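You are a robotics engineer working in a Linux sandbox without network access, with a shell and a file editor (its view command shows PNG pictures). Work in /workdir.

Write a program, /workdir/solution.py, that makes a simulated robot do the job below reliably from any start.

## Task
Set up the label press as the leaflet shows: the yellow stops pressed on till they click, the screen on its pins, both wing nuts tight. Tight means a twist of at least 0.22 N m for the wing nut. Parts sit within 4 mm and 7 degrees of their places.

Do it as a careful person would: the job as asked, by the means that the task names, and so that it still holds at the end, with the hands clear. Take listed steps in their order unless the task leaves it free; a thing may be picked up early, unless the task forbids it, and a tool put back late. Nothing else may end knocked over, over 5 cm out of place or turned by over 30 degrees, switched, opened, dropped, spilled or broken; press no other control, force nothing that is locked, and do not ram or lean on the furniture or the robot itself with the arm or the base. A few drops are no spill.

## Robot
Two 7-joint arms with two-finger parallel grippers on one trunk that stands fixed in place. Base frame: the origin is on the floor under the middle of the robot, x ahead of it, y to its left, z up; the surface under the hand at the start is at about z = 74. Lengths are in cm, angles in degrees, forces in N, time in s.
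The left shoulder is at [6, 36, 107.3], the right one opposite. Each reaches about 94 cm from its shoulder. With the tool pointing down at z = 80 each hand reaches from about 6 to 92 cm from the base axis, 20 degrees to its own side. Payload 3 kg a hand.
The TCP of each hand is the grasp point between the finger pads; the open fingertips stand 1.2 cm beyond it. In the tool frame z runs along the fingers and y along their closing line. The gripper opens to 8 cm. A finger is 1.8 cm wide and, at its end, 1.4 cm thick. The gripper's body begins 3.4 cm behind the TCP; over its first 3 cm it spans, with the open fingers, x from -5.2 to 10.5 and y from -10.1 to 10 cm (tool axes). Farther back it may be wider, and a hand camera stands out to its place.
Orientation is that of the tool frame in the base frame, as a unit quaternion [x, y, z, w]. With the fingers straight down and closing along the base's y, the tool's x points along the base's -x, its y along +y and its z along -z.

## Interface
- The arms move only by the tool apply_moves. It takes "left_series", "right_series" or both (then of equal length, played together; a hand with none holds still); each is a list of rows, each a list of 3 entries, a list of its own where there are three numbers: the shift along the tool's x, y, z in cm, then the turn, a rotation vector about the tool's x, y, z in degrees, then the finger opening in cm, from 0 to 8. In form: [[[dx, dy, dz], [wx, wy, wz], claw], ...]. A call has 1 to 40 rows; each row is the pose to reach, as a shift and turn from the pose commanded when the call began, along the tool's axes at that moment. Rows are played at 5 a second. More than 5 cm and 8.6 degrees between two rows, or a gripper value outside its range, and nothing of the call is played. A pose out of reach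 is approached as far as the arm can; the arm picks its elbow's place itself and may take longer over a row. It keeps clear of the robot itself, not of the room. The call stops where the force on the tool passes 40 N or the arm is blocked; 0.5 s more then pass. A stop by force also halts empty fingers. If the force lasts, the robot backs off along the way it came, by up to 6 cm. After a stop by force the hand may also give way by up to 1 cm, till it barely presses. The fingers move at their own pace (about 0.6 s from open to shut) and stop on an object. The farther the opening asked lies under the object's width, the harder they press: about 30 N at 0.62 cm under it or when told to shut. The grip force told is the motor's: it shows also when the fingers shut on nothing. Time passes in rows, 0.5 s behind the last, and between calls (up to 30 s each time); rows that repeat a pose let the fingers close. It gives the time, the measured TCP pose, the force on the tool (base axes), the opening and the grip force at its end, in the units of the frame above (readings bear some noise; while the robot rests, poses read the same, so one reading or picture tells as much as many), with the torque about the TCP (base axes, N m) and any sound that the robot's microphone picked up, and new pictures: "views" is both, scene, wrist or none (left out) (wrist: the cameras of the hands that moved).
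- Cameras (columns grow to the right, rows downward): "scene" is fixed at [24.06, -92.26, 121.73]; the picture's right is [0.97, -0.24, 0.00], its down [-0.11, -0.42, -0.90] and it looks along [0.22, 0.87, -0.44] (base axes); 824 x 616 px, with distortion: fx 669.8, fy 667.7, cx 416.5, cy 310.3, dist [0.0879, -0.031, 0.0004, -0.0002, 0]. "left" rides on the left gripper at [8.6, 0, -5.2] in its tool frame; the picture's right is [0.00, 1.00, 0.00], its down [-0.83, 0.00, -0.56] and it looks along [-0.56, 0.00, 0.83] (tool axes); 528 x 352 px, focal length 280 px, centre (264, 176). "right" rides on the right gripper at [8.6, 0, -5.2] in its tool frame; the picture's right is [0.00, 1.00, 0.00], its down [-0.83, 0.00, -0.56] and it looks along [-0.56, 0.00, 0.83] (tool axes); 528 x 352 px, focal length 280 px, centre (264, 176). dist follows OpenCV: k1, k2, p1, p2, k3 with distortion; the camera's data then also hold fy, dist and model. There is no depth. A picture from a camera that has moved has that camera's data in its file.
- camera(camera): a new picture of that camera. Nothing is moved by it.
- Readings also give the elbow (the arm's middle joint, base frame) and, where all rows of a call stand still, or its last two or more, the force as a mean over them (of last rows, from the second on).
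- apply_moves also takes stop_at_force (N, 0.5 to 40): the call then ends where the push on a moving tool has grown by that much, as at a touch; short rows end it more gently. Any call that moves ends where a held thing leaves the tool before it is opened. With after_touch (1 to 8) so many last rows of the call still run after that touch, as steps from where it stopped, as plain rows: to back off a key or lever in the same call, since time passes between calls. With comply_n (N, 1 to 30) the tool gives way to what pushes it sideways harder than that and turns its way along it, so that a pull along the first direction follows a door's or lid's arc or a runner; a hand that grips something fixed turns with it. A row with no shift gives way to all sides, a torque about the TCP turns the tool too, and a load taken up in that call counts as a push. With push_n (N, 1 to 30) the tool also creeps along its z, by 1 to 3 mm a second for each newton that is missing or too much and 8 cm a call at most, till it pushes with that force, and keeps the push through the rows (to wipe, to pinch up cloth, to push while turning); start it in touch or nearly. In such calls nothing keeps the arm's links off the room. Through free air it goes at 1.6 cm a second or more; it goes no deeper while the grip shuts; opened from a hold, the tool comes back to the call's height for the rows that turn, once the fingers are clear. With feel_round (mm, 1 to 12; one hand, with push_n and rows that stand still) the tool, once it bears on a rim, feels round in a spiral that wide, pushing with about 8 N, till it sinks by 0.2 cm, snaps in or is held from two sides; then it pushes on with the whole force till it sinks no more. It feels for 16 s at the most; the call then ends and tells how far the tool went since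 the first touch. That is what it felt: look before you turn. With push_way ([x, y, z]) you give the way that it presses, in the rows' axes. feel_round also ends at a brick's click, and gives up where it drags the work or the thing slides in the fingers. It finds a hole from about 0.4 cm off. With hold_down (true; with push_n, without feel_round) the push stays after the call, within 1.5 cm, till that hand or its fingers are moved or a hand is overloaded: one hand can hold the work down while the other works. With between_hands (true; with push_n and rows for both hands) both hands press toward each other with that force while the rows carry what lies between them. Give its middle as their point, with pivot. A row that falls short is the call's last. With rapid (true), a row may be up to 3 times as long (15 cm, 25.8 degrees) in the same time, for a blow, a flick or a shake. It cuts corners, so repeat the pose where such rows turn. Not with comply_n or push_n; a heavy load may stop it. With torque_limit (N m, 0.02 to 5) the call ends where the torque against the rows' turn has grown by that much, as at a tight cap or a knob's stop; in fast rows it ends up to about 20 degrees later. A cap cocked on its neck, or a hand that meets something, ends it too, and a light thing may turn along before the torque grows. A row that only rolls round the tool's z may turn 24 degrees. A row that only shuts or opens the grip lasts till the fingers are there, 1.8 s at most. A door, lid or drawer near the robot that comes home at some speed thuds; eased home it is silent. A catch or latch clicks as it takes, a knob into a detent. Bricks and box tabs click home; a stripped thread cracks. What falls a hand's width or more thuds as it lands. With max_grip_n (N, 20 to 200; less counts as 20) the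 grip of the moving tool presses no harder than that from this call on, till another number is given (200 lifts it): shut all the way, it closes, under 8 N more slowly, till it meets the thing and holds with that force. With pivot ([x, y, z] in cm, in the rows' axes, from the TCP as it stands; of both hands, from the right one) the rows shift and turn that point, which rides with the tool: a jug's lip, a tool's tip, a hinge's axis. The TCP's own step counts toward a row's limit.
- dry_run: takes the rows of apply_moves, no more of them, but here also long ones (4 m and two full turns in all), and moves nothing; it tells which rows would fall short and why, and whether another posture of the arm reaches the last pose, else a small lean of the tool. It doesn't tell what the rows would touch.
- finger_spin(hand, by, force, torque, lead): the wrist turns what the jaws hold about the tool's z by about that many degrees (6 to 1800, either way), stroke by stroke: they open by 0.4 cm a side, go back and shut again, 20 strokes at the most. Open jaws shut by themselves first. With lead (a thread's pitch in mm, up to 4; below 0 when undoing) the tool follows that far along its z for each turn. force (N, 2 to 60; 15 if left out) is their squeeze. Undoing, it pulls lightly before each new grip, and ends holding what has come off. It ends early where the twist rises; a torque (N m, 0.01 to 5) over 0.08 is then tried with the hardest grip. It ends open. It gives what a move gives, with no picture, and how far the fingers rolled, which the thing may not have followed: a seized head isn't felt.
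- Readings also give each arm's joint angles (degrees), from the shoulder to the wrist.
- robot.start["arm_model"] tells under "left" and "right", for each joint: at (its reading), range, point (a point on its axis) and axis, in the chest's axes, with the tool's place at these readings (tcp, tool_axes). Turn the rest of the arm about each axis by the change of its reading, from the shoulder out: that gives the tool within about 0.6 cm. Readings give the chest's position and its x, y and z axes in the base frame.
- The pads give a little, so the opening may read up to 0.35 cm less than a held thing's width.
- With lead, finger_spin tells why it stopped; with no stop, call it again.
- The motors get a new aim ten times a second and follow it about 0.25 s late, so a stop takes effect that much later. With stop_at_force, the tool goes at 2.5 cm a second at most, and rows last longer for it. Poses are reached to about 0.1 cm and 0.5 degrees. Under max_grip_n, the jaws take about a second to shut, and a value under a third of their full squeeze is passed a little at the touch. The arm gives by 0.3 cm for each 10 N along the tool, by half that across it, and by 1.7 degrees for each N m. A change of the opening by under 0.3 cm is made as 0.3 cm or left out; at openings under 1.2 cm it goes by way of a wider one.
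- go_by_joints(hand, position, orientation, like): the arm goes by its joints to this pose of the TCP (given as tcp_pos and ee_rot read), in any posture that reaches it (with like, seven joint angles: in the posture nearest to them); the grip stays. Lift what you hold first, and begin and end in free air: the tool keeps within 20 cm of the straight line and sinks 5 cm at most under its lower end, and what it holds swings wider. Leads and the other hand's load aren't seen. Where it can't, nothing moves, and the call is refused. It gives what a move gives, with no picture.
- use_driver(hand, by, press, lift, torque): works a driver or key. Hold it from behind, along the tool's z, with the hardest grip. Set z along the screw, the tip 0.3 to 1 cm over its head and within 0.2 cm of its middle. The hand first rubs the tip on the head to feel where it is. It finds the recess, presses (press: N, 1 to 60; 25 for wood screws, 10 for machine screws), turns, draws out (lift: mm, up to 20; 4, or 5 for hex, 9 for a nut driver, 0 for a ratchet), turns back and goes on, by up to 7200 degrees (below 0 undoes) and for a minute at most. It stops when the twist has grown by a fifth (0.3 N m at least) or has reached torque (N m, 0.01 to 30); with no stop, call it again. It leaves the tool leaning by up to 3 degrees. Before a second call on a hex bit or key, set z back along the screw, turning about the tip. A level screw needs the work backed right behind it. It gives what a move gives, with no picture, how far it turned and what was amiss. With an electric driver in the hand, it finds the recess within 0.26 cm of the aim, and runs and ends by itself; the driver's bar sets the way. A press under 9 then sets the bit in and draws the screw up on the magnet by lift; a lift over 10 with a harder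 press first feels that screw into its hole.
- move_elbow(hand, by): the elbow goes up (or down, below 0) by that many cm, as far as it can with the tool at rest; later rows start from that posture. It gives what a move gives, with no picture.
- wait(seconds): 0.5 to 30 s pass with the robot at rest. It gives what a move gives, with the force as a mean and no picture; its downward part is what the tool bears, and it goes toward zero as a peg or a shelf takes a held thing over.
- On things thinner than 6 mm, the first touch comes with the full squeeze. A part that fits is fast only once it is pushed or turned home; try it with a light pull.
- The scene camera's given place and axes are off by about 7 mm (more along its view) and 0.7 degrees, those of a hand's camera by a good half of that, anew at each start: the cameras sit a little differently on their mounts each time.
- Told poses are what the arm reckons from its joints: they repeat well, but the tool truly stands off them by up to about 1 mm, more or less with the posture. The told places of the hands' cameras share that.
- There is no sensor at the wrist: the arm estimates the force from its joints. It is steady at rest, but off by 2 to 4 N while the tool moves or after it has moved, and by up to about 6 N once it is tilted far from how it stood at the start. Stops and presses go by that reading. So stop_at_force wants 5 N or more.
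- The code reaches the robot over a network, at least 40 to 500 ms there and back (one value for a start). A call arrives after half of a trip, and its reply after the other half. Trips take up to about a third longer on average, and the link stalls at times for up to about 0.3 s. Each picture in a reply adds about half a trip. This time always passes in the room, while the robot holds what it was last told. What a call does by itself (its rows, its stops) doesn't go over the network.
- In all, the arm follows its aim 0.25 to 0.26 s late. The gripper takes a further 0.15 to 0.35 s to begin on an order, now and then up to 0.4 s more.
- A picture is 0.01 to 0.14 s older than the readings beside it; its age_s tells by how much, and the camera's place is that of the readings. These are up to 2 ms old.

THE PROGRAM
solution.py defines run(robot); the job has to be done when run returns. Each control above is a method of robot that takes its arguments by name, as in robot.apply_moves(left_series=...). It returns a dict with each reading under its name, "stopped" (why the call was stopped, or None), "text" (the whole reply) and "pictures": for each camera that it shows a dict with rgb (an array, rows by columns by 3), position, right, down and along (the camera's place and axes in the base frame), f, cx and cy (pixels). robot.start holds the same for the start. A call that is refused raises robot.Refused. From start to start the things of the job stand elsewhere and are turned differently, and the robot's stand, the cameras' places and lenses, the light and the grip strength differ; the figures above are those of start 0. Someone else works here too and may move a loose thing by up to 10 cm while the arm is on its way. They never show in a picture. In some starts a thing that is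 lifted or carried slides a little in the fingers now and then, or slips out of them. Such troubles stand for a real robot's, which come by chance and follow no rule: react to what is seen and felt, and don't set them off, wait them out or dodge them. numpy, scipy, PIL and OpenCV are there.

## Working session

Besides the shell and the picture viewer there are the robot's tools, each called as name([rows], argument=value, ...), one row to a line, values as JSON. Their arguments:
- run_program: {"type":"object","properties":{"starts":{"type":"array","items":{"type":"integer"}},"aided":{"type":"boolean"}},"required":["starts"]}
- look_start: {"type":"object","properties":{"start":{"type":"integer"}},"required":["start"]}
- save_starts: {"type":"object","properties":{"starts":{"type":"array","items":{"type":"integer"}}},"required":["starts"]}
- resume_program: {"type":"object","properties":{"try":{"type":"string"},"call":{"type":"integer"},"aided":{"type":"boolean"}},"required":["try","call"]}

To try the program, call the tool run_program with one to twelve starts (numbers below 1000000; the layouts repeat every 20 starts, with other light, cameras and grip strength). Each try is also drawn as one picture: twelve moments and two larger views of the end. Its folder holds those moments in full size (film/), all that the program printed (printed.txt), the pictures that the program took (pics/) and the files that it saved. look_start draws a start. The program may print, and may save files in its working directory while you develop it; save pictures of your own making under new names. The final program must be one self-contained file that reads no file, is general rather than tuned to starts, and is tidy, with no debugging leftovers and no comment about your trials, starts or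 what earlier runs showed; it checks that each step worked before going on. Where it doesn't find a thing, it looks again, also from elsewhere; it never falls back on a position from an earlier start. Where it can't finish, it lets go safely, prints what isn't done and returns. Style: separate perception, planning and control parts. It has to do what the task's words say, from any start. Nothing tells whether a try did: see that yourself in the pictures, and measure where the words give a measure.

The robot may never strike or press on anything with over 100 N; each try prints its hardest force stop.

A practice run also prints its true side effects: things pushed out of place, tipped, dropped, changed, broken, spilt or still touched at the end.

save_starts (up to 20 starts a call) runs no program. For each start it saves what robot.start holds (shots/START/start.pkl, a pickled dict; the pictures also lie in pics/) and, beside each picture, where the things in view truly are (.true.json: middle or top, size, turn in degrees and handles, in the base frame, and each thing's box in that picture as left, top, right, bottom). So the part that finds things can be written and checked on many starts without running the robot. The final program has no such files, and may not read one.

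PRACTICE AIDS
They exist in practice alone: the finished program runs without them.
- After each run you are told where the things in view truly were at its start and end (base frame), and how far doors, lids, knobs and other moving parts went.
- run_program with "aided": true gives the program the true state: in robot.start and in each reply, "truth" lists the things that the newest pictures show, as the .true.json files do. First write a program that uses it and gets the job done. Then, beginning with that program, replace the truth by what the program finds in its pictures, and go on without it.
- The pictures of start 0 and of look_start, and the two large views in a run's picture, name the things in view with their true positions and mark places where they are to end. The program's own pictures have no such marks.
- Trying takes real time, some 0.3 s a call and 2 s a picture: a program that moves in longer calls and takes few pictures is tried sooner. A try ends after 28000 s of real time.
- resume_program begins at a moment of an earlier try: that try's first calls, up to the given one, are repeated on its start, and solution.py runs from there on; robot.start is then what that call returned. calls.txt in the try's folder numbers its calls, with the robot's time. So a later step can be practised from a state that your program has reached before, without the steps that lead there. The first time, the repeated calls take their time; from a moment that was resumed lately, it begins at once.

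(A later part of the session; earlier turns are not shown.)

```bash
cd /workdir && cat src/34_calibration.py src/35_scene.py src/36_in_hand.py src/40_planning.py
```

```text
# ---- How a camera sits on its hand ----

def small_pose(values):
    return shift(*values[:3]) @ turn(*values[3:])


def pose_error(pose):
    return np.r_[pose[:3, 3], rotation_vector(pose)]


def sight_press(view, press, rough):
    """Where a single view shows the press, or None."""
    for height in (0, -0.7, 0.7, -1.4, 1.4, -2.1, 2.1) if rough else (0,):
        guess = search_pose([view], PRESS, shift(z=height) @ press, freedom(1.8, 1.8, yaw=2.5)) if rough else press
        pose, quality = fit_pose([view], PRESS, guess, freedom(1, 1, 1, 1.5, 1.5), reaches=(7, 5, 3, 2, 2) if rough else (4, 2, 2))
        if quality > 0.6:
            return pose
    return None


def calibrate(camera, views, press):
    """Corrects the camera by its views of the press from many sides. Gives the press's pose, or None if they disagree."""
    middle = shift(3, 0, 2)
    for rough in (True, False, False):
        poses = [sight_press(view, press, rough) for view in views]
        sightings = [(view.told, inverse(view.pose) @ pose @ middle) for view, pose in zip(views, poses) if pose is not None]
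        if len(sightings) < 4:
            return None
        level = flat_pose(*press[:2, 3], TABLE, heading(press[:, 0]))

        def errors(values):
            back, correction = inverse(level @ small_pose(values[6:]) @ middle), small_pose(values[:6])
            misses = [pose_error(back @ told @ correction @ seen) / [0.03, 0.03, 0.03, 0.1, 0.1, 0.07] for told, seen in sightings]
            return np.r_[np.ravel(misses), values / [0.6, 0.6, 1.0, 0.8, 0.8, 0.8, 5, 5, 0.08, 0.1, 0.1, 10]]

        result = least_squares(errors, np.zeros(12), loss="soft_l1", f_scale=1.5)
        camera.correction, press = small_pose(result.x[:6]), level @ small_pose(result.x[6:])
    return press if np.median(np.abs(result.fun)) < 2 else None


# ---- The whole table ----

def hole_evidence(views, shape, pose, blockers):
    """Above 0 where the views show the shape's holes, below 0 where they show none in their places."""
    total = 0.0
    for view, (x, y, z, radius) in itertools.product(views, shape.rims):
        eye = view.pose[:3, 3]
        way = carry(inverse(pose), eye) - (x, y, z)
        facing = unit(way)[2] * np.sign(z - shape.middle[2])
        points = carry(pose, np.c_[np.vstack([circle(0.45 * radius, 8), circle(1.45 * radius, 8)]) + (x, y), np.full(16, z)])
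        pixels, depths = view.project(points)
        if facing < 0.25 or not view.shows(pixels, depths, 2).all():
            continue
        if any(other.hides(carry(inverse(place), points), carry(inverse(place), eye)).any()
               for other, place in [(fingers(view.opening, 0.1), view.tool), *blockers]):
            continue
        light = np.log(ndimage.map_coordinates(view.rgb[..., 1].astype(np.float32), pixels.T[::-1], order=1) + 6)
        darkness = np.median(light[8:]) - light[:8].mean()
        total += (30 * facing / np.linalg.norm(way)) ** 2 * np.clip(darkness / 0.1 - 1, -1, 2)
    return total


def orient(thing, views, blockers):
    """Turns a thing round where its holes show at the other end."""
    shape, reverse = thing.kind.shape, thing.kind.reverse
    if reverse is not None:
        thing.certainty += hole_evidence(views, shape, thing.pose, blockers) - hole_evidence(views, shape, thing.pose @ reverse, blockers)
        if thing.certainty < 0:
            thing.pose, thing.certainty = thing.pose @ reverse, -thing.certainty


class Scene:
    """The press, the table round it and the things on both."""

    ORDER = (LEAFLETS, SCREENS, BARS, TRAYS, WASHERS, BLOCKS, PLATENS, POTS, SQUEEGEES, WEIGHTS, RESTS, STOPS, NUTS)
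    LEVELS = (BOARD_TOP, LEDGE_TOP - 0.1, RAIL_TOP, BAR_TOP)
    SURE = 0.3

    def __init__(self, press):
        self.press, self.things, self.clutter = press, [], []
        self.low, self.high = press[:2, 3] - (26, 68), press[:2, 3] + (52, 68)
        self.edge = rectangle(*zip(self.low, self.high))
        self.bare = np.zeros((0, 2))

    def forget(self, thing):
        self.things = [other for other in self.things if other is not thing]

    def rule_out(self, spot):
        """Notes that something unknown stands on the table here."""
        self.bare = self.bare[np.linalg.norm(self.bare - spot[:2], axis=1) > 10]

    def bodies(self, *left_out):
        return [(PRESS, self.press)] + [thing.body for thing in self.things if thing not in left_out]

    def loose(self, kind):
        return [thing for thing in self.things if thing.kind is kind and not thing.seat]

    def occupant(self, seat):
        return next((thing for thing in self.things if thing.seat is seat), None)

    def neighbours(self, thing, reach):
        """The loose parts near a thing, the nearest first."""
        gaps = {other: np.linalg.norm(other.middle - thing.middle) - other.kind.shape.radius
                for other in self.things if other is not thing and other.kind.grips and not other.seat}
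        return [other for other in sorted(gaps, key=gaps.get) if gaps[other] < reach]

    def missing(self, kind):
        return kind.count - sum(thing.kind is kind for thing in self.things)

    def margin(self, point):
        """How far a point lies inside the table's edge."""
        return cv2.pointPolygonTest(self.edge.astype(np.float32), (float(point[0]), float(point[1])), True)

    def read_table(self, views):
        """The table's edge, and the points on it that have bare table all round."""
        chart = Chart(views, self.low, self.high, 0.5)
        bare = (chart.layer("table", TABLE)[0] > 0.6).astype(np.uint8)
        labels = ndimage.label(cv2.morphologyEx(bare, cv2.MORPH_OPEN, np.ones((5, 5))))[0]
        table = labels == np.bincount(labels[labels > 0]).argmax()
        self.edge = cv2.convexHull(chart.points[table].astype(np.float32))[:, 0]
        table = cv2.morphologyEx(bare, cv2.MORPH_CLOSE, np.ones((7, 7)))
        self.bare = chart.points[::4, ::4][cv2.distanceTransform(table, cv2.DIST_L2, 3)[::4, ::4] * chart.cell > 3]

    def read_clutter(self, views):
        """Whatever else stands on the table, and all that lies beyond what was seen of it, as tall blocks."""
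        chart = Chart(views, self.low, self.high, 0.5, self.bodies())
        filled = np.minimum(*[cv2.GaussianBlur(chart.layer("other", TABLE + height)[0], (0, 0), 2) for height in (0, 1)]) > 0.55
        chart.keep_within(self.edge, 1)
        filled = cv2.morphologyEx(np.uint8(filled & chart.allowed), cv2.MORPH_OPEN, np.ones((5, 7)))
        outlines = cv2.findContours(cv2.dilate(filled, np.ones((5, 5))), cv2.RETR_EXTERNAL, cv2.CHAIN_APPROX_SIMPLE)[0]
        polygons = [cv2.convexHull(outline)[:, 0] * chart.cell + self.low for outline in outlines]
        polygons.append(rectangle((self.edge[:, 0].max() - 2, self.high[0] + 1), (self.low[1], self.high[1])))
        self.clutter = [(Shape([Prism(polygon, 0, 13)]), shift(z=TABLE)) for polygon in polygons]

    def detect(self, kind, views, around=None, reach=0.0, supports=()):
        """Adds the things of this kind that are missing and that the views show. True if there was one."""
        low, high = (self.low, self.high) if around is None else (around[:2] - reach, around[:2] + reach)
        beneath = [thing for thing in self.things if (thing.kind, kind) in ((BARS, TRAYS), (TRAYS, WASHERS), (TRAYS, BARS))]
        chart = Chart(views, low, high, 0.5 if kind.shape.radius > 4 else 0.25, [] if supports else self.bodies(*beneath))
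        chart.keep_within(self.edge, kind.shape.radius / 4)
        found = find_things(chart, kind, [TABLE + height for height in supports or kind.supports], self.bodies(), self.missing(kind))
        found = [thing for thing in found if thing.quality > self.SURE
                 and all(shape.distance(carry(inverse(pose), thing.middle)) > 0 for shape, pose in self.bodies(*beneath))]
        for thing in found[:self.missing(kind)]:
            orient(thing, views, self.bodies())
            if kind is WASHERS and beneath:
                thing.pose[:3, :3] = beneath[0].pose[:3, :3]
            self.things.append(thing)
        return bool(found)

    def survey(self, views):
        """Finds everything anew that is not yet fitted."""
        self.things = [thing for thing in self.things if thing.seat]
        self.read_table(views)
        for kind in self.ORDER:
            if self.missing(kind):
                self.detect(kind, views)
        self.read_clutter(views)


# ---- A thing between the fingers ----

def pose_in_hand(view, shape, guess, slack):
    """Where a view shows a held thing, in the tool frame, and how well. It can sink between the pads and swing in them."""
    y, z = view.tool[:3, 1:3].T
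    pose, swing = view.tool @ guess, min(6.0, 24 / shape.radius)
    ways = np.array([np.r_[slack * z, 0, 0, 0], np.r_[np.cross(np.radians(swing * y), pose[:3, 3] - view.tool[:3, 3]), swing * y]])
    pose, quality = fit_pose([view], shape, search_pose([view], shape, pose, ways), 0.3 * ways, reaches=(4, 3, 2, 2))
    return inverse(view.tool) @ pose, quality


def has_slid(first, later, shape, pose):
    """True if a held thing has surely moved in the tool frame from one view to a later one."""
    before, clarity = pose_in_hand(first, shape, pose, 0.2)
    after, quality = pose_in_hand(later, shape, before, 0.2)
    if quality < 0.8 * clarity:
        for sunk, swung in itertools.product((-0.7, 0, 0.7, 1.4), (0, 8, -8, 16, -16)):
            option = pose_in_hand(later, shape, shift(z=sunk) @ turn(y=swung) @ before, 0.4)
            if option[1] > quality + 0.1:
                after, quality = option
    moved = np.linalg.norm(carry(after, shape.corners) - carry(before, shape.corners), axis=1).max()
    return moved > 0.4 and quality > 0.6 * clarity

# ======================================================================================
# Planning
# ======================================================================================

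def tool_yaw(pose):
    return heading([pose[..., 1, 1] - pose[..., 0, 0], -pose[..., 1, 0] - pose[..., 0, 1]])


def split_turn(pose):
    """A tool's orientation as a heading and, after it, a lean (a level rotation vector)."""
    yaw = tool_yaw(pose)
    return yaw, rotation_vector(turn(z=-yaw) @ pose @ inverse(DOWN))


def tool_pose(position, yaw=0.0, pitch=0.0, roll=0.0):
    """The fingers point down and the camera looks along the heading. Pitch raises the camera's side."""
    return flat_pose(*position, yaw) @ turn(roll, pitch) @ DOWN


def viewing_pose(target, distance, yaw=0.0, pitch=0.0):
    """The tool's pose that has the target in the middle of its camera's picture."""
    return tool_pose(target, yaw, pitch) @ turn(*rotation_vector(MOUNT)) @ shift(z=-distance) @ inverse(MOUNT)


def path_between(start, goal, yaw_change=None, step=4.0, swing=7.5):
    """Poses along a straight way, easing in and out."""
    (yaw, lean), (goal_yaw, goal_lean) = split_turn(start), split_turn(goal)
    yaw_change = wrap(goal_yaw - yaw) if yaw_change is None else yaw_change
    way = goal[:3, 3] - start[:3, 3]
    rows = max(np.linalg.norm(way) / step, np.hypot(yaw_change, 1.3 * np.linalg.norm(goal_lean - lean)) / swing)
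    count = int(np.ceil(rows + 1e-6))
    speeds = np.ones(count) if count < 3 else np.r_[0.35, 0.7, np.ones(count - 2), 0.7, 0.35]
    return [tool_pose(start[:3, 3] + share * way, yaw + share * yaw_change) @ DOWN @ turn(*(lean + share * (goal_lean - lean))) @ DOWN
            for share in np.cumsum(speeds) / speeds.sum()]


class Kinematics:
    """An arm's joints, with the wrist's ranges narrowed so that it never flips over. It works on many postures at once."""

    def __init__(self, model, chest):
        self.rest = np.array(model["at"], float)
        self.low, self.high = np.array(model["range"], float).T
        self.points = carry(chest, model["point"])
        self.axes = unit(np.array(model["axis"], float) @ chest[:3, :3].T)
        tool = shift(*model["tcp"])
        tool[:3, :3] = Rotation.from_matrix(np.array(model["tool_axes"], float).T).as_matrix()
        self.tool = chest @ tool
        self.shoulder, self.middle, self.clockwise = self.points[0], (self.low + self.high) / 2, -np.sign(self.axes[6, 2])
        self.low[4:6], self.high[4] = (-100, -4), 100
        self.cross = np.cross(np.eye(3), self.axes[:, None])

    def links(self, joints):
        """How far each link has moved from its rest, as poses."""
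        angles = np.radians(joints - self.rest)[..., None, None]
        turns = np.eye(3) + np.sin(angles) * self.cross + (1 - np.cos(angles)) * self.cross @ self.cross
        links = np.tile(np.eye(4), (len(joints), 7, 1, 1))
        links[..., :3, :3] = turns
        links[..., :3, 3] = self.points - (turns @ self.points[..., None])[..., 0]
        for joint in range(1, 7):
            links[:, joint] = links[:, joint - 1] @ links[:, joint]
        return links

    def bearing(self, pose):
        return heading((pose[..., :3, 3] - self.shoulder).T)

    def within(self, point, nearest, farthest):
        """The point, brought within these level distances of the shoulder."""
        away = point[:2] - self.shoulder[:2]
        return np.r_[self.shoulder[:2] + unit(away) * np.clip(np.linalg.norm(away), nearest, farthest), point[2]]

    def winding(self, pose):
        """How far clockwise the last joint stands from its middle, for this pose's heading with the tool pointing down."""
        change = tool_yaw(pose) - tool_yaw(self.tool) - self.bearing(pose) + self.bearing(self.tool)
        return wrap((self.rest[6] - self.middle[6]) * self.clockwise - change)

    def yaw_change(self, start, goal):
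        """The turn between two poses that keeps the last joint clear of its ends."""
        return self.winding(start) - self.winding(goal) + self.bearing(goal) - self.bearing(start)

    def postures(self, poses):
        """Elbow-up joint angles for these poses, and the room (degrees) that each leaves to the joints' ends."""
        poses = np.array(poses)
        joints = np.tile([0, 15, 0, 120, 0, 45, 0.0], (len(poses), 1))
        joints[:, 0] = self.bearing(poses) * np.sign(self.axes[0, 2])
        joints[:, 6] = self.middle[6] + self.winding(poses) * self.clockwise
        ease = np.array([1, 1, 0.3, 1, 1, 1, 1])
        for _ in range(24):
            links = self.links(joints)
            tools = links[:, 6] @ self.tool
            axes = (links[..., :3, :3] @ self.axes[..., None])[..., 0]
            points = (links[..., :3, :3] @ self.points[..., None])[..., 0] + links[..., :3, 3]
            twist = Rotation.from_matrix(poses[:, :3, :3] @ tools[:, :3, :3].transpose(0, 2, 1)).as_rotvec()
            error = np.c_[(poses[:, :3, 3] - tools[:, :3, 3]) / 30, twist]
            jacobian = np.concatenate([np.cross(axes, tools[:, None, :3, 3] - points) / 30, axes], axis=2)
            eased = jacobian * ease[:, None]
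            gram = jacobian.transpose(0, 2, 1) @ eased + 0.002 * np.eye(6)
            step = np.degrees(eased @ np.linalg.solve(gram, error[..., None]))[..., 0]
            joints += step / np.maximum(1, np.abs(step).max(1, keepdims=True) / 15)
            joints[:, 3] = np.maximum(joints[:, 3], 28)
        room = np.minimum(joints - self.low, self.high - joints).min(1)
        room = np.minimum(room, 2 * (joints[:, 3] - 28))
        return joints, np.where(np.linalg.norm(error, axis=1) < 0.015, room, -1.0)
```

```bash
cd /workdir && cat src/42_planner.py src/44_routes.py
```

```text
# ---- Room for the hand ----

HAND_SKIN, WRIST_SKIN = HAND.skin(1.05), WRIST.skin(3.0)
BALL = unit(np.array([way for way in itertools.product((-1, -0.4, 0.4, 1), (-1, -0.4, 0.4, 1), (-1, 0))]))


@lru_cache(None)
def finger_skin(opening):
    return fingers(opening).skin(0.45)


def spread_over(poses, points):
    """The same points carried by each of many poses."""
    return points @ poses[:, :3, :3].transpose(0, 2, 1) + poses[:, None, :3, 3]


class Relief:
    """The heights of all that stands on the table, widened by several margins."""

    CELL = 0.15
    MARGINS = (0.15, 0.45, 0.9, 1.5)
    COSTS = (12.0, 4.0, 1.0, 0.0)

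    def __init__(self, scene, *left_out):
        self.low = scene.low
        self.size = ((scene.high - scene.low) / self.CELL).astype(int)
        heights = np.full(self.size, TABLE, np.float32)
        for shape, pose in scene.bodies(*left_out) + scene.clutter:
            for solid in shape.solids:
                self.add(heights, solid, pose)
        sizes = [2 * round(margin / self.CELL) + 1 for margin in self.MARGINS]
        self.levels = [cv2.dilate(heights, cv2.getStructuringElement(cv2.MORPH_ELLIPSE, (size, size))) for size in sizes]

    def cells(self, points):
        return np.clip(((points[..., :2] - self.low) / self.CELL + 0.5).astype(int), 0, self.size - 1)

    def add(self, heights, solid, pose):
        corners = self.cells(carry(pose, solid.corners))
        window = tuple(slice(low, high + 1) for low, high in zip(corners.min(0), corners.max(0)))
        points = self.low + self.CELL * np.moveaxis(np.mgrid[window], 0, 2)
        normals = solid.normals @ pose[:3, :3].T
        rise = np.where(np.abs(normals[:, 2]) < 1e-6, 1e-6, normals[:, 2])
        crossings = (solid.offsets + normals @ pose[:3, 3] - points @ normals[:, :2].T) / rise
        top, bottom = crossings[..., rise > 0].min(2), crossings[..., rise < 0].max(2)
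        heights[window] = np.maximum(heights[window], np.where(top >= bottom, top, TABLE))

    def gaps(self, points, levels=slice(None)):
        """For each margin, the least height of each set of points over what lies under them."""
        cells = self.cells(points) @ (self.size[1], 1)
        return np.array([(points[..., 2] - level.take(cells)).min(-1) for level in self.levels[levels]])

    def crowding(self, tools, openings):
        """What it costs to come down to each of these poses: nothing in the open, endless where the hand would strike."""
        body = self.gaps(spread_over(tools, HAND_SKIN), slice(1, None)) > 0.15
        body = body[[0, 0, 1, 2]] & (self.gaps(spread_over(tools, WRIST_SKIN), slice(3, None)) > 0.7)
        clear = [body & (self.gaps(spread_over(tools, finger_skin(round(opening, 1)))) > -0.03) for opening in openings]
        return np.where(clear, np.array(self.COSTS)[:, None], np.inf).min(1)

    def safe_height(self, tools, opening, load=()):
        """The least height at which all these poses pass over everything."""
        points = [finger_skin(round(opening, 1))[::4], HAND_SKIN, WRIST_SKIN] + [carry(pose, shape.skin(1.0)) for shape, pose in load]
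        tools = np.array(tools)
        return (tools[:, 2, 3] - self.gaps(spread_over(tools, np.vstack(points)), slice(3, None))[0]).max()


def strain(kinematics, relief, tools):
    """What it costs the arm to stand at each of these poses. It is loth to stretch, and to reach across the trunk."""
    joints, room = kinematics.postures(np.vstack([tools, shift(z=7) @ tools]))
    links, room = kinematics.links(joints[:len(tools)]), room.reshape(2, -1).min(0)
    elbow, wrist = [spread_over(links[:, joint], kinematics.points[joint][None]) for joint in (3, 5)]
    centres = np.concatenate([spread_over(tools, np.array([[0, 0, -20.0]])), wrist, 0.7 * wrist + 0.3 * elbow], axis=1)
    clear = relief.gaps((centres[:, :, None] + 6.5 * BALL).reshape(len(tools), -1, 3), slice(3, None))[0] > 1
    stretch = np.linalg.norm(tools[:, :2, 3] - kinematics.shoulder[:2], axis=1) - 70
    across = -np.sign(kinematics.shoulder[1]) * np.stack([tools[:, 1, 3], centres[:, 0, 1]]) - 16
    costs = np.maximum(0, 28 - room) ** 2 / 30 + 0.6 * np.maximum(0, stretch) + np.maximum(0, across.max(0)) ** 2 / 4
    return np.where(clear & (room > 3), costs, np.inf)


# ---- Ways to bring a thing to its seat ----

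@dataclass
class Hold:
    """An arm's grip on a thing at one place."""
    arm: object
    grip: Grip
    tool: np.ndarray
    opening: float
    cost: float


@dataclass
class Transfer:
    thing: Thing
    take: Hold
    give: Hold
    final: bool


def tool_poses(kind, pose, grip, giving):
    """The ways to make a grip on a thing at this pose, with the hand above it and the fingers side by side."""
    tools = pose @ kind.turns[:1 if grip.rough else None] @ grip.pose
    tipping = kind.tipping if giving and pose[2, 2] > 0.9 else 0.0
    tools = tools[tools[:, 2, 2] < -np.cos(np.radians(min(63 + tipping, 91)))]
    skew = np.abs(tools[:, 2, 1])
    return [eased(tool, grip, kind.shape, tipping) for tool in tools[skew < min(0.45, skew.min(initial=1) + 0.1)]]


def eased(tool, grip, shape, tipping):
    """A slanted pose made more upright: a thing that is set down so tips onto its base by itself."""
    if not tipping or tool[2, 2] < -0.9:
        return tool
    pitch = split_turn(tool)[1][1]
    lean = tool @ turn(y=np.clip(np.clip(pitch, -27, 47) - pitch, -tipping, tipping))
    return shift(z=shape.bottom(tool @ inverse(grip.pose)) - shape.bottom(lean @ inverse(grip.pose))) @ lean


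def rough_grips(thing):
    """Grips from above at any heading. The thing may turn in them, so they only serve to bring it into the open."""
    shape, grips = thing.kind.shape, []
    skin, tip = carry(thing.pose, shape.skin(0.15)), shift(z=FINGERTIP)
    low, high = skin[:, 2].min(), skin[:, 2].max()
    for yaw, aside, pitch in itertools.product(range(0, 360, 15), (0, 0.4, -0.4), (0, 20, -20)):
        height = max(low + 0.12, high - 1.4) + 0.3 * bool(pitch)
        tool = tool_pose((*thing.middle[:2], height), yaw, pitch) @ shift(x=aside) @ inverse(tip)
        points = carry(inverse(tool), skin)
        points = points[(np.abs(points[:, 0]) < 1.0) & (points[:, 2] < FINGERTIP + 0.1)]
        first, last = points[points[:, 1].argmin()], points[points[:, 1].argmax()]
        width, skew = last[1] - first[1], abs(last[0] - first[0])
        if width < 7:
            pose = inverse(thing.pose) @ tool @ shift(y=(first[1] + last[1]) / 2)
            grips.append(Grip(pose, width, 10 * abs(aside) + 0.3 * abs(pitch) + 5 * skew / width, rough=True))
    return grips


def least_costs(holds, further=lambda way: 0.0):
    """For each place, the cost of its best hold and of all that follows on that."""
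    costs = {}
    for (place, *way), hold in holds.items():
        costs[place] = min(costs.get(place, np.inf), hold.cost + further(tuple(way)))
    return costs


class Planner:
    """Plans the moves of one thing. It may be set down on the way, to be turned over or to change hands."""

    TRANSFER_COST = 14.0
    SPARES, SPARE_COSTS = np.array([1.6, 0.8, 0.45]), np.array([0.0, 2.0, 8.0])

    def __init__(self, scene, arms, thing, failed=(), ignored=None):
        self.scene, self.arms, self.thing, self.kind, self.failed = scene, arms, thing, thing.kind, failed
        self.relief = Relief(scene, thing, ignored)

    def holds(self, poses, grips, giving=False):
        """The best hold on the thing for each pose, arm and grip."""
        best = {}
        for number, grip in enumerate(grips):
            options = [(place, tool) for place, pose in enumerate(poses) for tool in tool_poses(self.kind, pose, grip, giving)]
            if not options:
                continue
            places, tools = map(np.array, zip(*options))
            openings = np.minimum(8, grip.width + self.SPARES)
            costs = self.relief.crowding(tools, openings) + self.SPARE_COSTS[:, None]
            free = np.isfinite(costs.min(0))
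            if not free.any():
                continue
            places, tools, costs = places[free], tools[free], costs[:, free]
            for arm in self.arms:
                totals = costs.min(0) + grip.cost + strain(arm.kinematics, self.relief, tools) + self.mistrust(arm, tools)
                for index in np.argsort(-totals)[np.isinf(totals).sum():]:
                    opening = openings[costs[:, index].argmin()]
                    best[places[index], arm, number] = Hold(arm, grip, tools[index], opening, totals[index])
        return best

    def mistrust(self, arm, tools):
        """Poses like those that went wrong cost more, and so does a camera that looks back at the robot."""
        costs = 0.3 * tools[:, 0, 0] + 0.3
        for hold in self.failed:
            near = np.linalg.norm(tools[:, :3, 3] - hold.tool[:3, 3], axis=1) < 2
            costs = costs + 15 * (hold.arm is arm) * near * (np.abs(tools - hold.tool)[:, :3, :3].max((1, 2)) < 0.4)
        return costs

    def spots(self, count, avoided=None):
        """Roomy places on the bare table, in easy reach, well apart and not far from the press."""
        points = self.scene.bare
        reach = np.array([np.linalg.norm(points - arm.kinematics.shoulder[:2], axis=1) for arm in self.arms])
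        points = points[(np.abs(reach - 57) < 15).any(0)]
        taken = np.uint8(self.relief.levels[0] < TABLE + 0.05)
        room = cv2.distanceTransform(taken, cv2.DIST_L2, 3)[tuple(self.relief.cells(points).T)] * Relief.CELL
        room = np.minimum(room, [self.scene.margin(point) - 2 for point in points]) - self.kind.shape.radius
        merit = np.minimum(room, 5) - 0.07 * np.linalg.norm(points - self.scene.press[:2, 3], axis=1)
        merit = np.where(room > 1.2, merit - 0.04 * np.linalg.norm(points - self.thing.pose[:2, 3], axis=1), -np.inf)
        if avoided is not None:
            merit[np.linalg.norm(points - avoided.middle[:2], axis=1) < 18] = -np.inf
        spots = []
        while len(spots) < count and np.isfinite(merit.max()):
            spots.append(points[merit.argmax()])
            merit[np.linalg.norm(points - spots[-1], axis=1) < 11] = -np.inf
        return spots

    def stations(self, count):
        """Poses at which the thing may be set down."""
        poses = []
        for spot, stance in itertools.product(self.spots(count), self.kind.stances):
            if stance.steady:
                yaws = range(0, 360, 30) if stance.span else [0]
                poses += [flat_pose(*spot, TABLE, yaw) @ stance.pose for yaw in yaws]
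        return poses

    def toward(self, goal):
        """The next transfer on the cheapest way to the goal, or None."""
        start, finish = [self.holds([pose], self.kind.grips) for pose in (self.thing.level, goal)]
        for hold in finish.values():
            if hold.tool[2, 2] > -0.99:
                hold.cost += np.inf if self.kind is NUTS else 25 + 50 * (hold.tool[2, 2] > -0.9)
        if not start or not finish:
            return None
        least = min(hold.cost for hold in start.values()) + min(hold.cost for hold in finish.values())
        for count, extra in ((0, 12), (2, 45), (8, np.inf)):
            cost, transfer = self.cheapest(start, finish, self.stations(count))
            if cost < least + extra:
                return transfer
        return None

    def cheapest(self, start, finish, stations):
        takes, gives = [self.holds(stations, self.kind.grips, giving) for giving in (False, True)]
        onward = {key[1:]: (hold.cost, hold, True) for key, hold in finish.items()}
        for _ in range(3):
            values = least_costs(takes, lambda way: onward.get(way, [np.inf])[0])
            for (place, *way), hold in gives.items():
                cost = hold.cost + self.TRANSFER_COST + values.get(place, np.inf)
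                if cost < onward.get(tuple(way), [np.inf])[0]:
                    onward[tuple(way)] = cost, hold, False
        ways = [(hold.cost + onward[key[1:]][0], hold, *onward[key[1:]][1:]) for key, hold in start.items() if key[1:] in onward]
        cost, *transfer = min(ways, key=lambda way: way[0], default=[np.inf])
        return cost, Transfer(self.thing, *transfer) if transfer else None

    def takes(self):
        """Holds on the thing where it is, the best first; rough ones if there are no others."""
        holds = self.holds([self.thing.level], self.kind.grips) or self.holds([self.thing.pose], rough_grips(self.thing))
        return sorted(holds.values(), key=lambda hold: hold.cost)

    def put_down(self, arm, grip, pose, avoided=None):
        """The best hold for setting the thing on a free spot, the same way up as at this pose and easy to take again; or None."""
        stance = pose if grip.rough else come_to_rest(self.kind, pose, 0.0)
        stance = shift(*-carry(stance, self.kind.shape.middle)[:2], -self.kind.shape.bottom(stance)) @ stance
        poses = [flat_pose(*spot, TABLE, yaw) @ stance for spot in self.spots(5, avoided) for yaw in range(0, 360, 30)]
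        onward = least_costs(self.holds(poses, self.kind.grips))
        ways = [(hold.cost + onward.get(place, 100) + 0.03 * np.linalg.norm(hold.tool[:3, 3] - pose[:3, 3]), hold)
                for (place, *_), hold in self.holds(poses, [grip]).items() if hold.arm is arm]
        return min(ways, key=lambda way: way[0], default=(np.inf, None))[1]

    def aside(self, avoided=None):
        """A transfer to a free spot, or None."""
        for take in self.takes()[:8]:
            give = self.put_down(take.arm, take.grip, self.thing.pose, avoided)
            if give:
                return Transfer(self.thing, take, give, False)
        return None


def next_transfer(scene, arms, things, goal, failed):
    """What to move so that one of these things gets to the goal: itself if it can be, else what is in its way."""
    for choose in (lambda planner: planner.toward(goal), Planner.aside):
        for thing in things:
            transfer = choose(Planner(scene, arms, thing, failed))
            if transfer:
                return transfer
    for thing in things:
        for other in [] if Planner(scene, arms, thing, failed).takes() else scene.neighbours(thing, 14):
            if Planner(scene, arms, thing, failed, other).takes():
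                transfer = Planner(scene, arms, other, failed).aside(thing)
                if transfer:
                    return transfer
    return None


# ---- Routes and vantage points ----

def at_height(pose, height):
    return shift(z=height - pose[2, 3]) @ pose


def route(kinematics, relief, start, goal, opening, load=(), clearance=2.0):
    """Poses from start to goal: up, over everything with the fingers pointing down, and down again."""
    stops = [start, goal]
    if abs(kinematics.yaw_change(start, goal)) > 40 or np.linalg.norm(start[:2, 3] - goal[:2, 3]) > 20:
        stops[1:1] = [tool_pose(kinematics.within(pose[:3, 3], 0, 79), tool_yaw(pose)) for pose in stops]
    across = [start.copy()] + [pose for a, b in zip(stops, stops[1:]) for pose in path_between(a, b, kinematics.yaw_change(a, b), 3.4)]
    nearest = min(43.0, *(np.linalg.norm(pose[:2, 3] - kinematics.shoulder[:2]) for pose in stops))
    for pose in across:
        pose[:3, 3] = kinematics.within(pose[:3, 3], nearest, np.inf)
    height = relief.safe_height(across, opening, load) + clearance
    across = [at_height(pose, max(height, pose[2, 3])) for pose in across]
    return path_between(start, across[0]) + across[1:] + path_between(across[-1], goal)


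def vantage(scene, arms, target, yaws, distance, pitches):
    """The easiest arm and pose for a clear look at a point, or None. What is named first is preferred."""
    relief, best = Relief(scene), (np.inf, None)
    choices = list(itertools.product(enumerate(yaws), enumerate(pitches), enumerate((distance, distance + 6))))
    tools = np.array([viewing_pose(target, away, yaw, pitch) for (_, yaw), (_, pitch), (_, away) in choices])
    costs = np.array([0.5 * a + 2 * b + 3 * c for (a, _), (b, _), (c, _) in choices])
    costs += relief.crowding(shift(z=-2) @ tools, [8.0])[0]
    costs += [20 * any(shape.hides(carry(inverse(pose), [target]), carry(inverse(pose) @ tool, MOUNT[:3, 3]))[0]
                       for shape, pose in scene.bodies() if shape.distance(carry(inverse(pose), target)) > 0) for tool in tools]
    for rank, arm in enumerate(arms):
        totals = costs + strain(arm.kinematics, relief, tools) + 4 * rank
        if totals.min() < best[0]:
            best = totals.min(), (arm, tools[totals.argmin()])
    return best[1]
```

```bash
cd /workdir && cat src/50_control.py src/52_job.py
```

```text
# ======================================================================================
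# Control
# ======================================================================================

class Setback(Exception):
    """A step did not go as planned."""


class Lost(Setback):
    """A thing is not where it was thought to be."""

    def __init__(self, thing, around=None):
        super().__init__(f"the {thing.kind.name} is not where it was")
        self.thing, self.around = thing, thing.middle if around is None else around


class Arm:
    """One arm. It keeps track of the pose that it was last told, since all moves count from that."""

    FREE_AIR = 98.0

    def __init__(self, robot, side):
        self.robot, self.side = robot, side
        self.outward = 1 if side == "left" else -1
        self.camera = Camera()
        chest = shift(*robot.start["chest position"])
        chest[:3, :3] = np.array(robot.start["chest axes"]).T
        self.kinematics = Kinematics(robot.start["arm_model"][side], chest)
        self.skew, self.heard = np.zeros(3), ""
        self.read(robot.start)
        self.pose, self.opening = self.measured.copy(), min(8.0, self.gap)

    def read(self, reply):
        self.measured = shift(*(reply[self.side + "_tcp_pos"] + self.skew))
        self.measured[:3, :3] = Rotation.from_quat(reply[self.side + "_ee_rot"]).as_matrix()
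        self.gap = reply[self.side + "_finger_gap"]
        self.joints = np.array(reply[self.side + "_joint angles"])
        self.heard += str(reply.get("heard") or "")
        return reply.get("stopped")

    def rebase(self, offset):
        """Shifts all of this arm's poses, so that both arms agree on where things are."""
        self.camera.bias = shift(*offset) @ self.camera.bias
        self.skew, self.pose, self.measured = self.skew + offset, shift(*offset) @ self.pose, shift(*offset) @ self.measured

    def play(self, poses, **options):
        """Goes through the poses. Gives what stopped the tool, or None."""
        for first in range(0, len(poses), 40):
            part = poses[first:first + 40]
            moves = inverse(self.pose) @ part
            rows = [[move[:3, 3].tolist(), rotation_vector(move).tolist(), float(self.opening)] for move in moves]
            try:
                stopped = self.read(self.robot.apply_moves(**{self.side + "_series": rows}, **options))
            except self.robot.Refused as refusal:
                raise Setback(f"a move was refused: {refusal}")
            self.pose = part[-1]
            if stopped or not self.arrived(3.0, 10.0):
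                self.pose = self.measured.copy()
                return stopped or "out of reach"
        return None

    def arrived(self, distance=0.5, angle=2.0):
        miss = pose_error(inverse(self.pose) @ self.measured)
        return np.linalg.norm(miss[:3]) < distance and np.linalg.norm(miss[3:]) < angle

    def travel(self, poses):
        """Goes through free air. Over a long way small errors add up, and they are made good at its end."""
        stopped = self.play([part for a, b in zip([self.pose] + poses, poses) for part in path_between(a, b, None, 4.8, 8.3)])
        if not stopped and not self.arrived():
            goal = self.pose
            self.read(self.robot.wait(seconds=0.5))
            self.pose = self.measured.copy()
            stopped = self.play(path_between(self.pose, goal))
        if stopped or not self.arrived():
            self.pose = self.measured.copy()
            raise Setback(f"the {self.side} arm did not get through")

    def move(self, goal, step=4.0):
        self.travel(path_between(self.pose, goal, self.kinematics.yaw_change(self.pose, goal), step))

    def cramped(self):
        """True if the arm has drifted far from its elbow-up posture, as it does near the ends of its joints."""
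        drift = np.abs(self.joints - self.kinematics.postures([self.measured])[0][0])
        return drift[2] > 36 or drift[4:].max() > 70

    def unwind(self):
        """Rises into free air and goes back to the elbow-up posture."""
        self.play(path_between(self.pose, at_height(self.pose, max(self.pose[2, 3], self.FREE_AIR))))
        for nearest, farthest in ((50, 62), (56, 56), (46, 46)):
            pose = tool_pose(self.kinematics.within(np.r_[self.pose[:2, 3], self.FREE_AIR + 3], nearest, farthest), tool_yaw(self.pose))
            winding = self.kinematics.winding(pose)
            pose = pose @ turn(z=np.clip(winding, -90, 90) - winding)
            with suppress(self.robot.Refused):
                self.read(self.robot.go_by_joints(hand=self.side, position=(pose[:3, 3] - self.skew).tolist(),
                                                  orientation=Rotation.from_matrix(pose[:3, :3]).as_quat().tolist(),
                                                  like=self.kinematics.postures([pose])[0][0].tolist()))
                self.pose = self.measured.copy()
                return

    def set_opening(self, opening):
        self.opening = float(np.clip(opening, 0, 8))
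        self.play([self.pose])

    def probe(self, poses, force):
        """Goes up or down through the poses till a touch. True if there was one."""
        stopped = self.play(poses, stop_at_force=force)
        if stopped and "row's line" in stopped:
            height = self.measured[2, 3]
            self.pose = at_height(min(poses, key=lambda pose: abs(pose[2, 3] - height)), height)
        return bool(stopped)

    def lower(self, goal, force, slow=0.6, tries=3):
        """Comes gently down to a pose, slowly over the last stretch. Gives how far above it a touch held the tool."""
        near = shift(z=slow) @ goal
        for _ in range(tries):
            before = self.pose
            poses = path_between(before, near, step=0.45) if before[2, 3] > near[2, 3] else []
            poses += path_between(poses[-1] if poses else before, goal, step=0.1)
            touched = self.probe(poses or [goal], force)
            if not touched or self.pose[2, 3] > before[2, 3] - 0.08 or self.pose[2, 3] < goal[2, 3] + 0.3:
                break
        return self.measured[2, 3] - goal[2, 3]

    def feel_round(self):
        """Bears down on a rim and circles on it till the tool sinks in."""
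        self.play([self.pose] * 3, push_n=12, feel_round=4, push_way=(-UP @ self.pose[:3, :3]).tolist())
        self.pose = self.measured.copy()

    def relax(self):
        """Stops pushing."""
        self.play(path_between(self.pose, self.measured))

    def spin(self, axis, angle, step, **options):
        """Turns clockwise about an upright axis through a point. Gives what stopped the tool, or None."""
        centre = shift(*axis)
        return self.play([centre @ turn(z=-part) @ inverse(centre) @ self.pose for part in spread(0, angle, step)[1:]], **options)

    def release(self, opening):
        """Lets go and draws the fingers straight up."""
        self.relax()
        self.set_opening(opening)
        self.move(shift(z=3.0) @ self.pose, step=1.0)

    def look(self):
        """A new picture. The camera's place also tells most finely where the tool stands."""
        view = View(self.robot.camera(camera=self.side)["pictures"][self.side], self.camera, self.gap)
        change = 0.5 * (view.tool[:3, 3] - self.measured[:3, 3])
        self.skew = self.skew + change
        self.measured[:3, 3] += change
        self.pose = view.tool
        return view


class Workplace:
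    """Both arms, of which one works while the other waits aside, and what they have seen."""

    SURVEY = [(40, 56, 22), (64, 54, 15), (64, 32, 15), (40, 32, 22), (40, 8, 22), (64, 8, 15)]
    TOUR = [(0, 25, 2, 26), (-45, -5, 0, 22), (40, 0, 3, 24), (90, 0, 12, 22), (125, 25, 4, 24), (170, 0, 3, 22)]
    NOOKS = [(0, 0), (17, 10), (17, -10)]
    SWINGS = (0, 20, -20)

    def __init__(self, robot):
        self.arms = [Arm(robot, "left"), Arm(robot, "right")]
        self.scene, self.working, self.overlooks = None, None, 0

    def by_readiness(self):
        return sorted(self.arms, key=lambda arm: arm is not self.working)

    def go(self, arm, goal, load=None):
        """Brings the tool to a pose over all that is in the way."""
        if self.working is not arm:
            self.park()
            self.working = arm
        if self.scene is None:
            return arm.move(goal)
        relief = Relief(self.scene, load and load.thing)
        bodies, clearance = ([(load.thing.kind.shape, load.pose)], 2.0) if load else ([], 3.0)
        for last_try in (False, True):
            if arm.cramped():
                arm.unwind()
            try:
                return arm.travel(route(arm.kinematics, relief, arm.pose, goal, arm.opening, bodies, clearance))
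            except Setback:
                if last_try or not arm.cramped():
                    raise

    def park(self):
        arm = self.working
        if arm is not None:
            self.go(arm, tool_pose((42, 58 * arm.outward, 103)))
            self.working = None

    def look_from(self, arm, pose):
        """A picture from a pose, in a list that is empty if the arm does not get there."""
        try:
            self.go(arm, pose)
        except Setback:
            return []
        return [arm.look()]

    def overlook(self):
        """Pictures of the whole table, at other angles than the last time."""
        yaw = self.SWINGS[self.overlooks % len(self.SWINGS)]
        self.overlooks += 1
        views = [view for arm in self.by_readiness() for x, y, pitch in self.SURVEY
                 for view in self.look_from(arm, tool_pose((x, y * arm.outward, 102.5), yaw, pitch))]
        if {view.camera for view in views} != {arm.camera for arm in self.arms}:
            raise Setback("an arm cannot look over the table")
        return views

    def tour(self, arm, press, swing):
        """Pictures of the press from many sides."""
        views = []
        for yaw, pitch, ahead, distance in self.TOUR:
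            poses = [viewing_pose(carry(press, (ahead, aside * arm.outward, 2)), distance, swing - arm.outward * yaw, pitch * share)
                     for aside in (0, 4, 8, 12) for share in (1, 0.4, 0)]
            poses = [pose for pose, room in zip(poses, arm.kinematics.postures(poses)[1]) if room > 8]
            views += self.look_from(arm, poses[0]) if poses else []
        return views

    def find_press(self):
        """The press's rough pose, and the pictures that it was found in."""
        views = []
        for _ in self.SWINGS:
            views += self.overlook()
            for arm in self.arms:
                arm.camera.table_colour = table_colour([view for view in views if view.camera is arm.camera])
            found = Chart(views, (20, -45), (100, 45), 0.5).find(PRESSES.stances[0].patches, TABLE, np.arange(-45, 46, 3), 20)
            if found:
                return found[0][1], views
        raise Setback("the press is not in sight")

    def adjust(self, arm):
        """Corrects an arm's camera by the press. Gives the press's pose as that arm reckons it."""
        views = []
        for swing in self.SWINGS:
            views += self.tour(arm, self.scene.press, swing)
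            pose = calibrate(arm.camera, views, self.scene.press)
            if pose is not None:
                return pose
            arm.camera.correction = np.eye(4)
        raise Setback("the pictures of the press do not agree")

    def get_to_know(self):
        """Finds the press, corrects both cameras by it, and finds all the rest."""
        for arm in self.arms:
            self.working = arm
            arm.move(at_height(arm.pose, 104))
            self.park()
        press, views = self.find_press()
        self.scene = Scene(press)
        self.scene.survey(views)
        sightings = {arm: self.adjust(arm) for arm in self.by_readiness()}
        mean = sum(sightings.values()) / 2
        self.scene = Scene(flat_pose(*mean[:2, 3], TABLE, heading(mean[:, 0])))
        for arm, pose in sightings.items():
            arm.rebase(self.scene.press[:3, 3] - pose[:3, 3])
        self.scene.survey([view.renewed() for view in views])

    def look_at(self, target, yaws, distance, pitches):
        """A picture of a point, in a list that is empty if no arm gets there."""
        choice = vantage(self.scene, self.by_readiness(), target, yaws, distance, pitches)
        return self.look_from(*choice) if choice else []

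    def look_near(self, kind, around):
        """Looks for a missing thing on the table and on the press near a point. True if it is there."""
        views = []
        for yaw in (0, 70, -70):
            views += self.look_at(around, yaw + np.array([0, 20, -20, 40, -40, 180]), 31, (25, 12, 0))
            if len(views) > 1 and self.scene.detect(kind, views, around, 16):
                return True
        return bool(views) and self.scene.detect(kind, views, around, 16, Scene.LEVELS)

    def find_again(self, kind, around=None):
        """Looks for a missing thing near a point, then all over the table, and then on and behind the press."""
        if around is not None and self.look_near(kind, around):
            return
        self.scene.survey(self.overlook())
        for x, y in self.NOOKS:
            if not self.scene.missing(kind) or self.look_near(kind, carry(self.scene.press, (x, y, 2))):
                return

    def inspect(self, thing):
        """Looks at a stop's end, to tell which way its hole points. True if that is the other way than was thought."""
        axis = thing.pose[:3, 2]
        yaws = [heading(axis) + back + aside for aside in (0, 20, -20, 40, -40) for back in (0, 180)]
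        views = self.look_at(thing.middle, yaws, 19, (-8, 4) if abs(axis[2]) < 0.5 else (20, 8))
        if views:
            self.recheck(thing, views)
        return axis @ thing.pose[:3, 2] < 0

    def recheck(self, thing, views):
        """Brings a loose thing's pose up to date."""
        others = self.scene.bodies(thing)
        seen = settle(views, thing.kind, thing.pose, others, 0.5 + 0.15 * thing.kind.shape.radius)
        if seen.quality < Scene.SURE:
            raise Lost(thing)
        thing.pose, thing.quality = seen.pose, seen.quality
        orient(thing, views, others)

    def confirm(self, part):
        """True if a part is seen where it was put: from where the hand is, or else from either side."""
        def shown(views):
            pose, quality = fit_pose(views, part.kind.shape, part.pose, freedom(0.2, 0.2), self.scene.bodies(part), (5, 3, 2, 2))
            return quality > 0.42 and np.linalg.norm(pose[:3, 3] - part.pose[:3, 3]) < 0.5

        return shown([self.working.look()]) or any(
            shown(self.look_at(part.middle, yaw + np.array([0, 30, -30]), 16 + part.kind.shape.radius, (10, 0))) for yaw in (60, -60))
```

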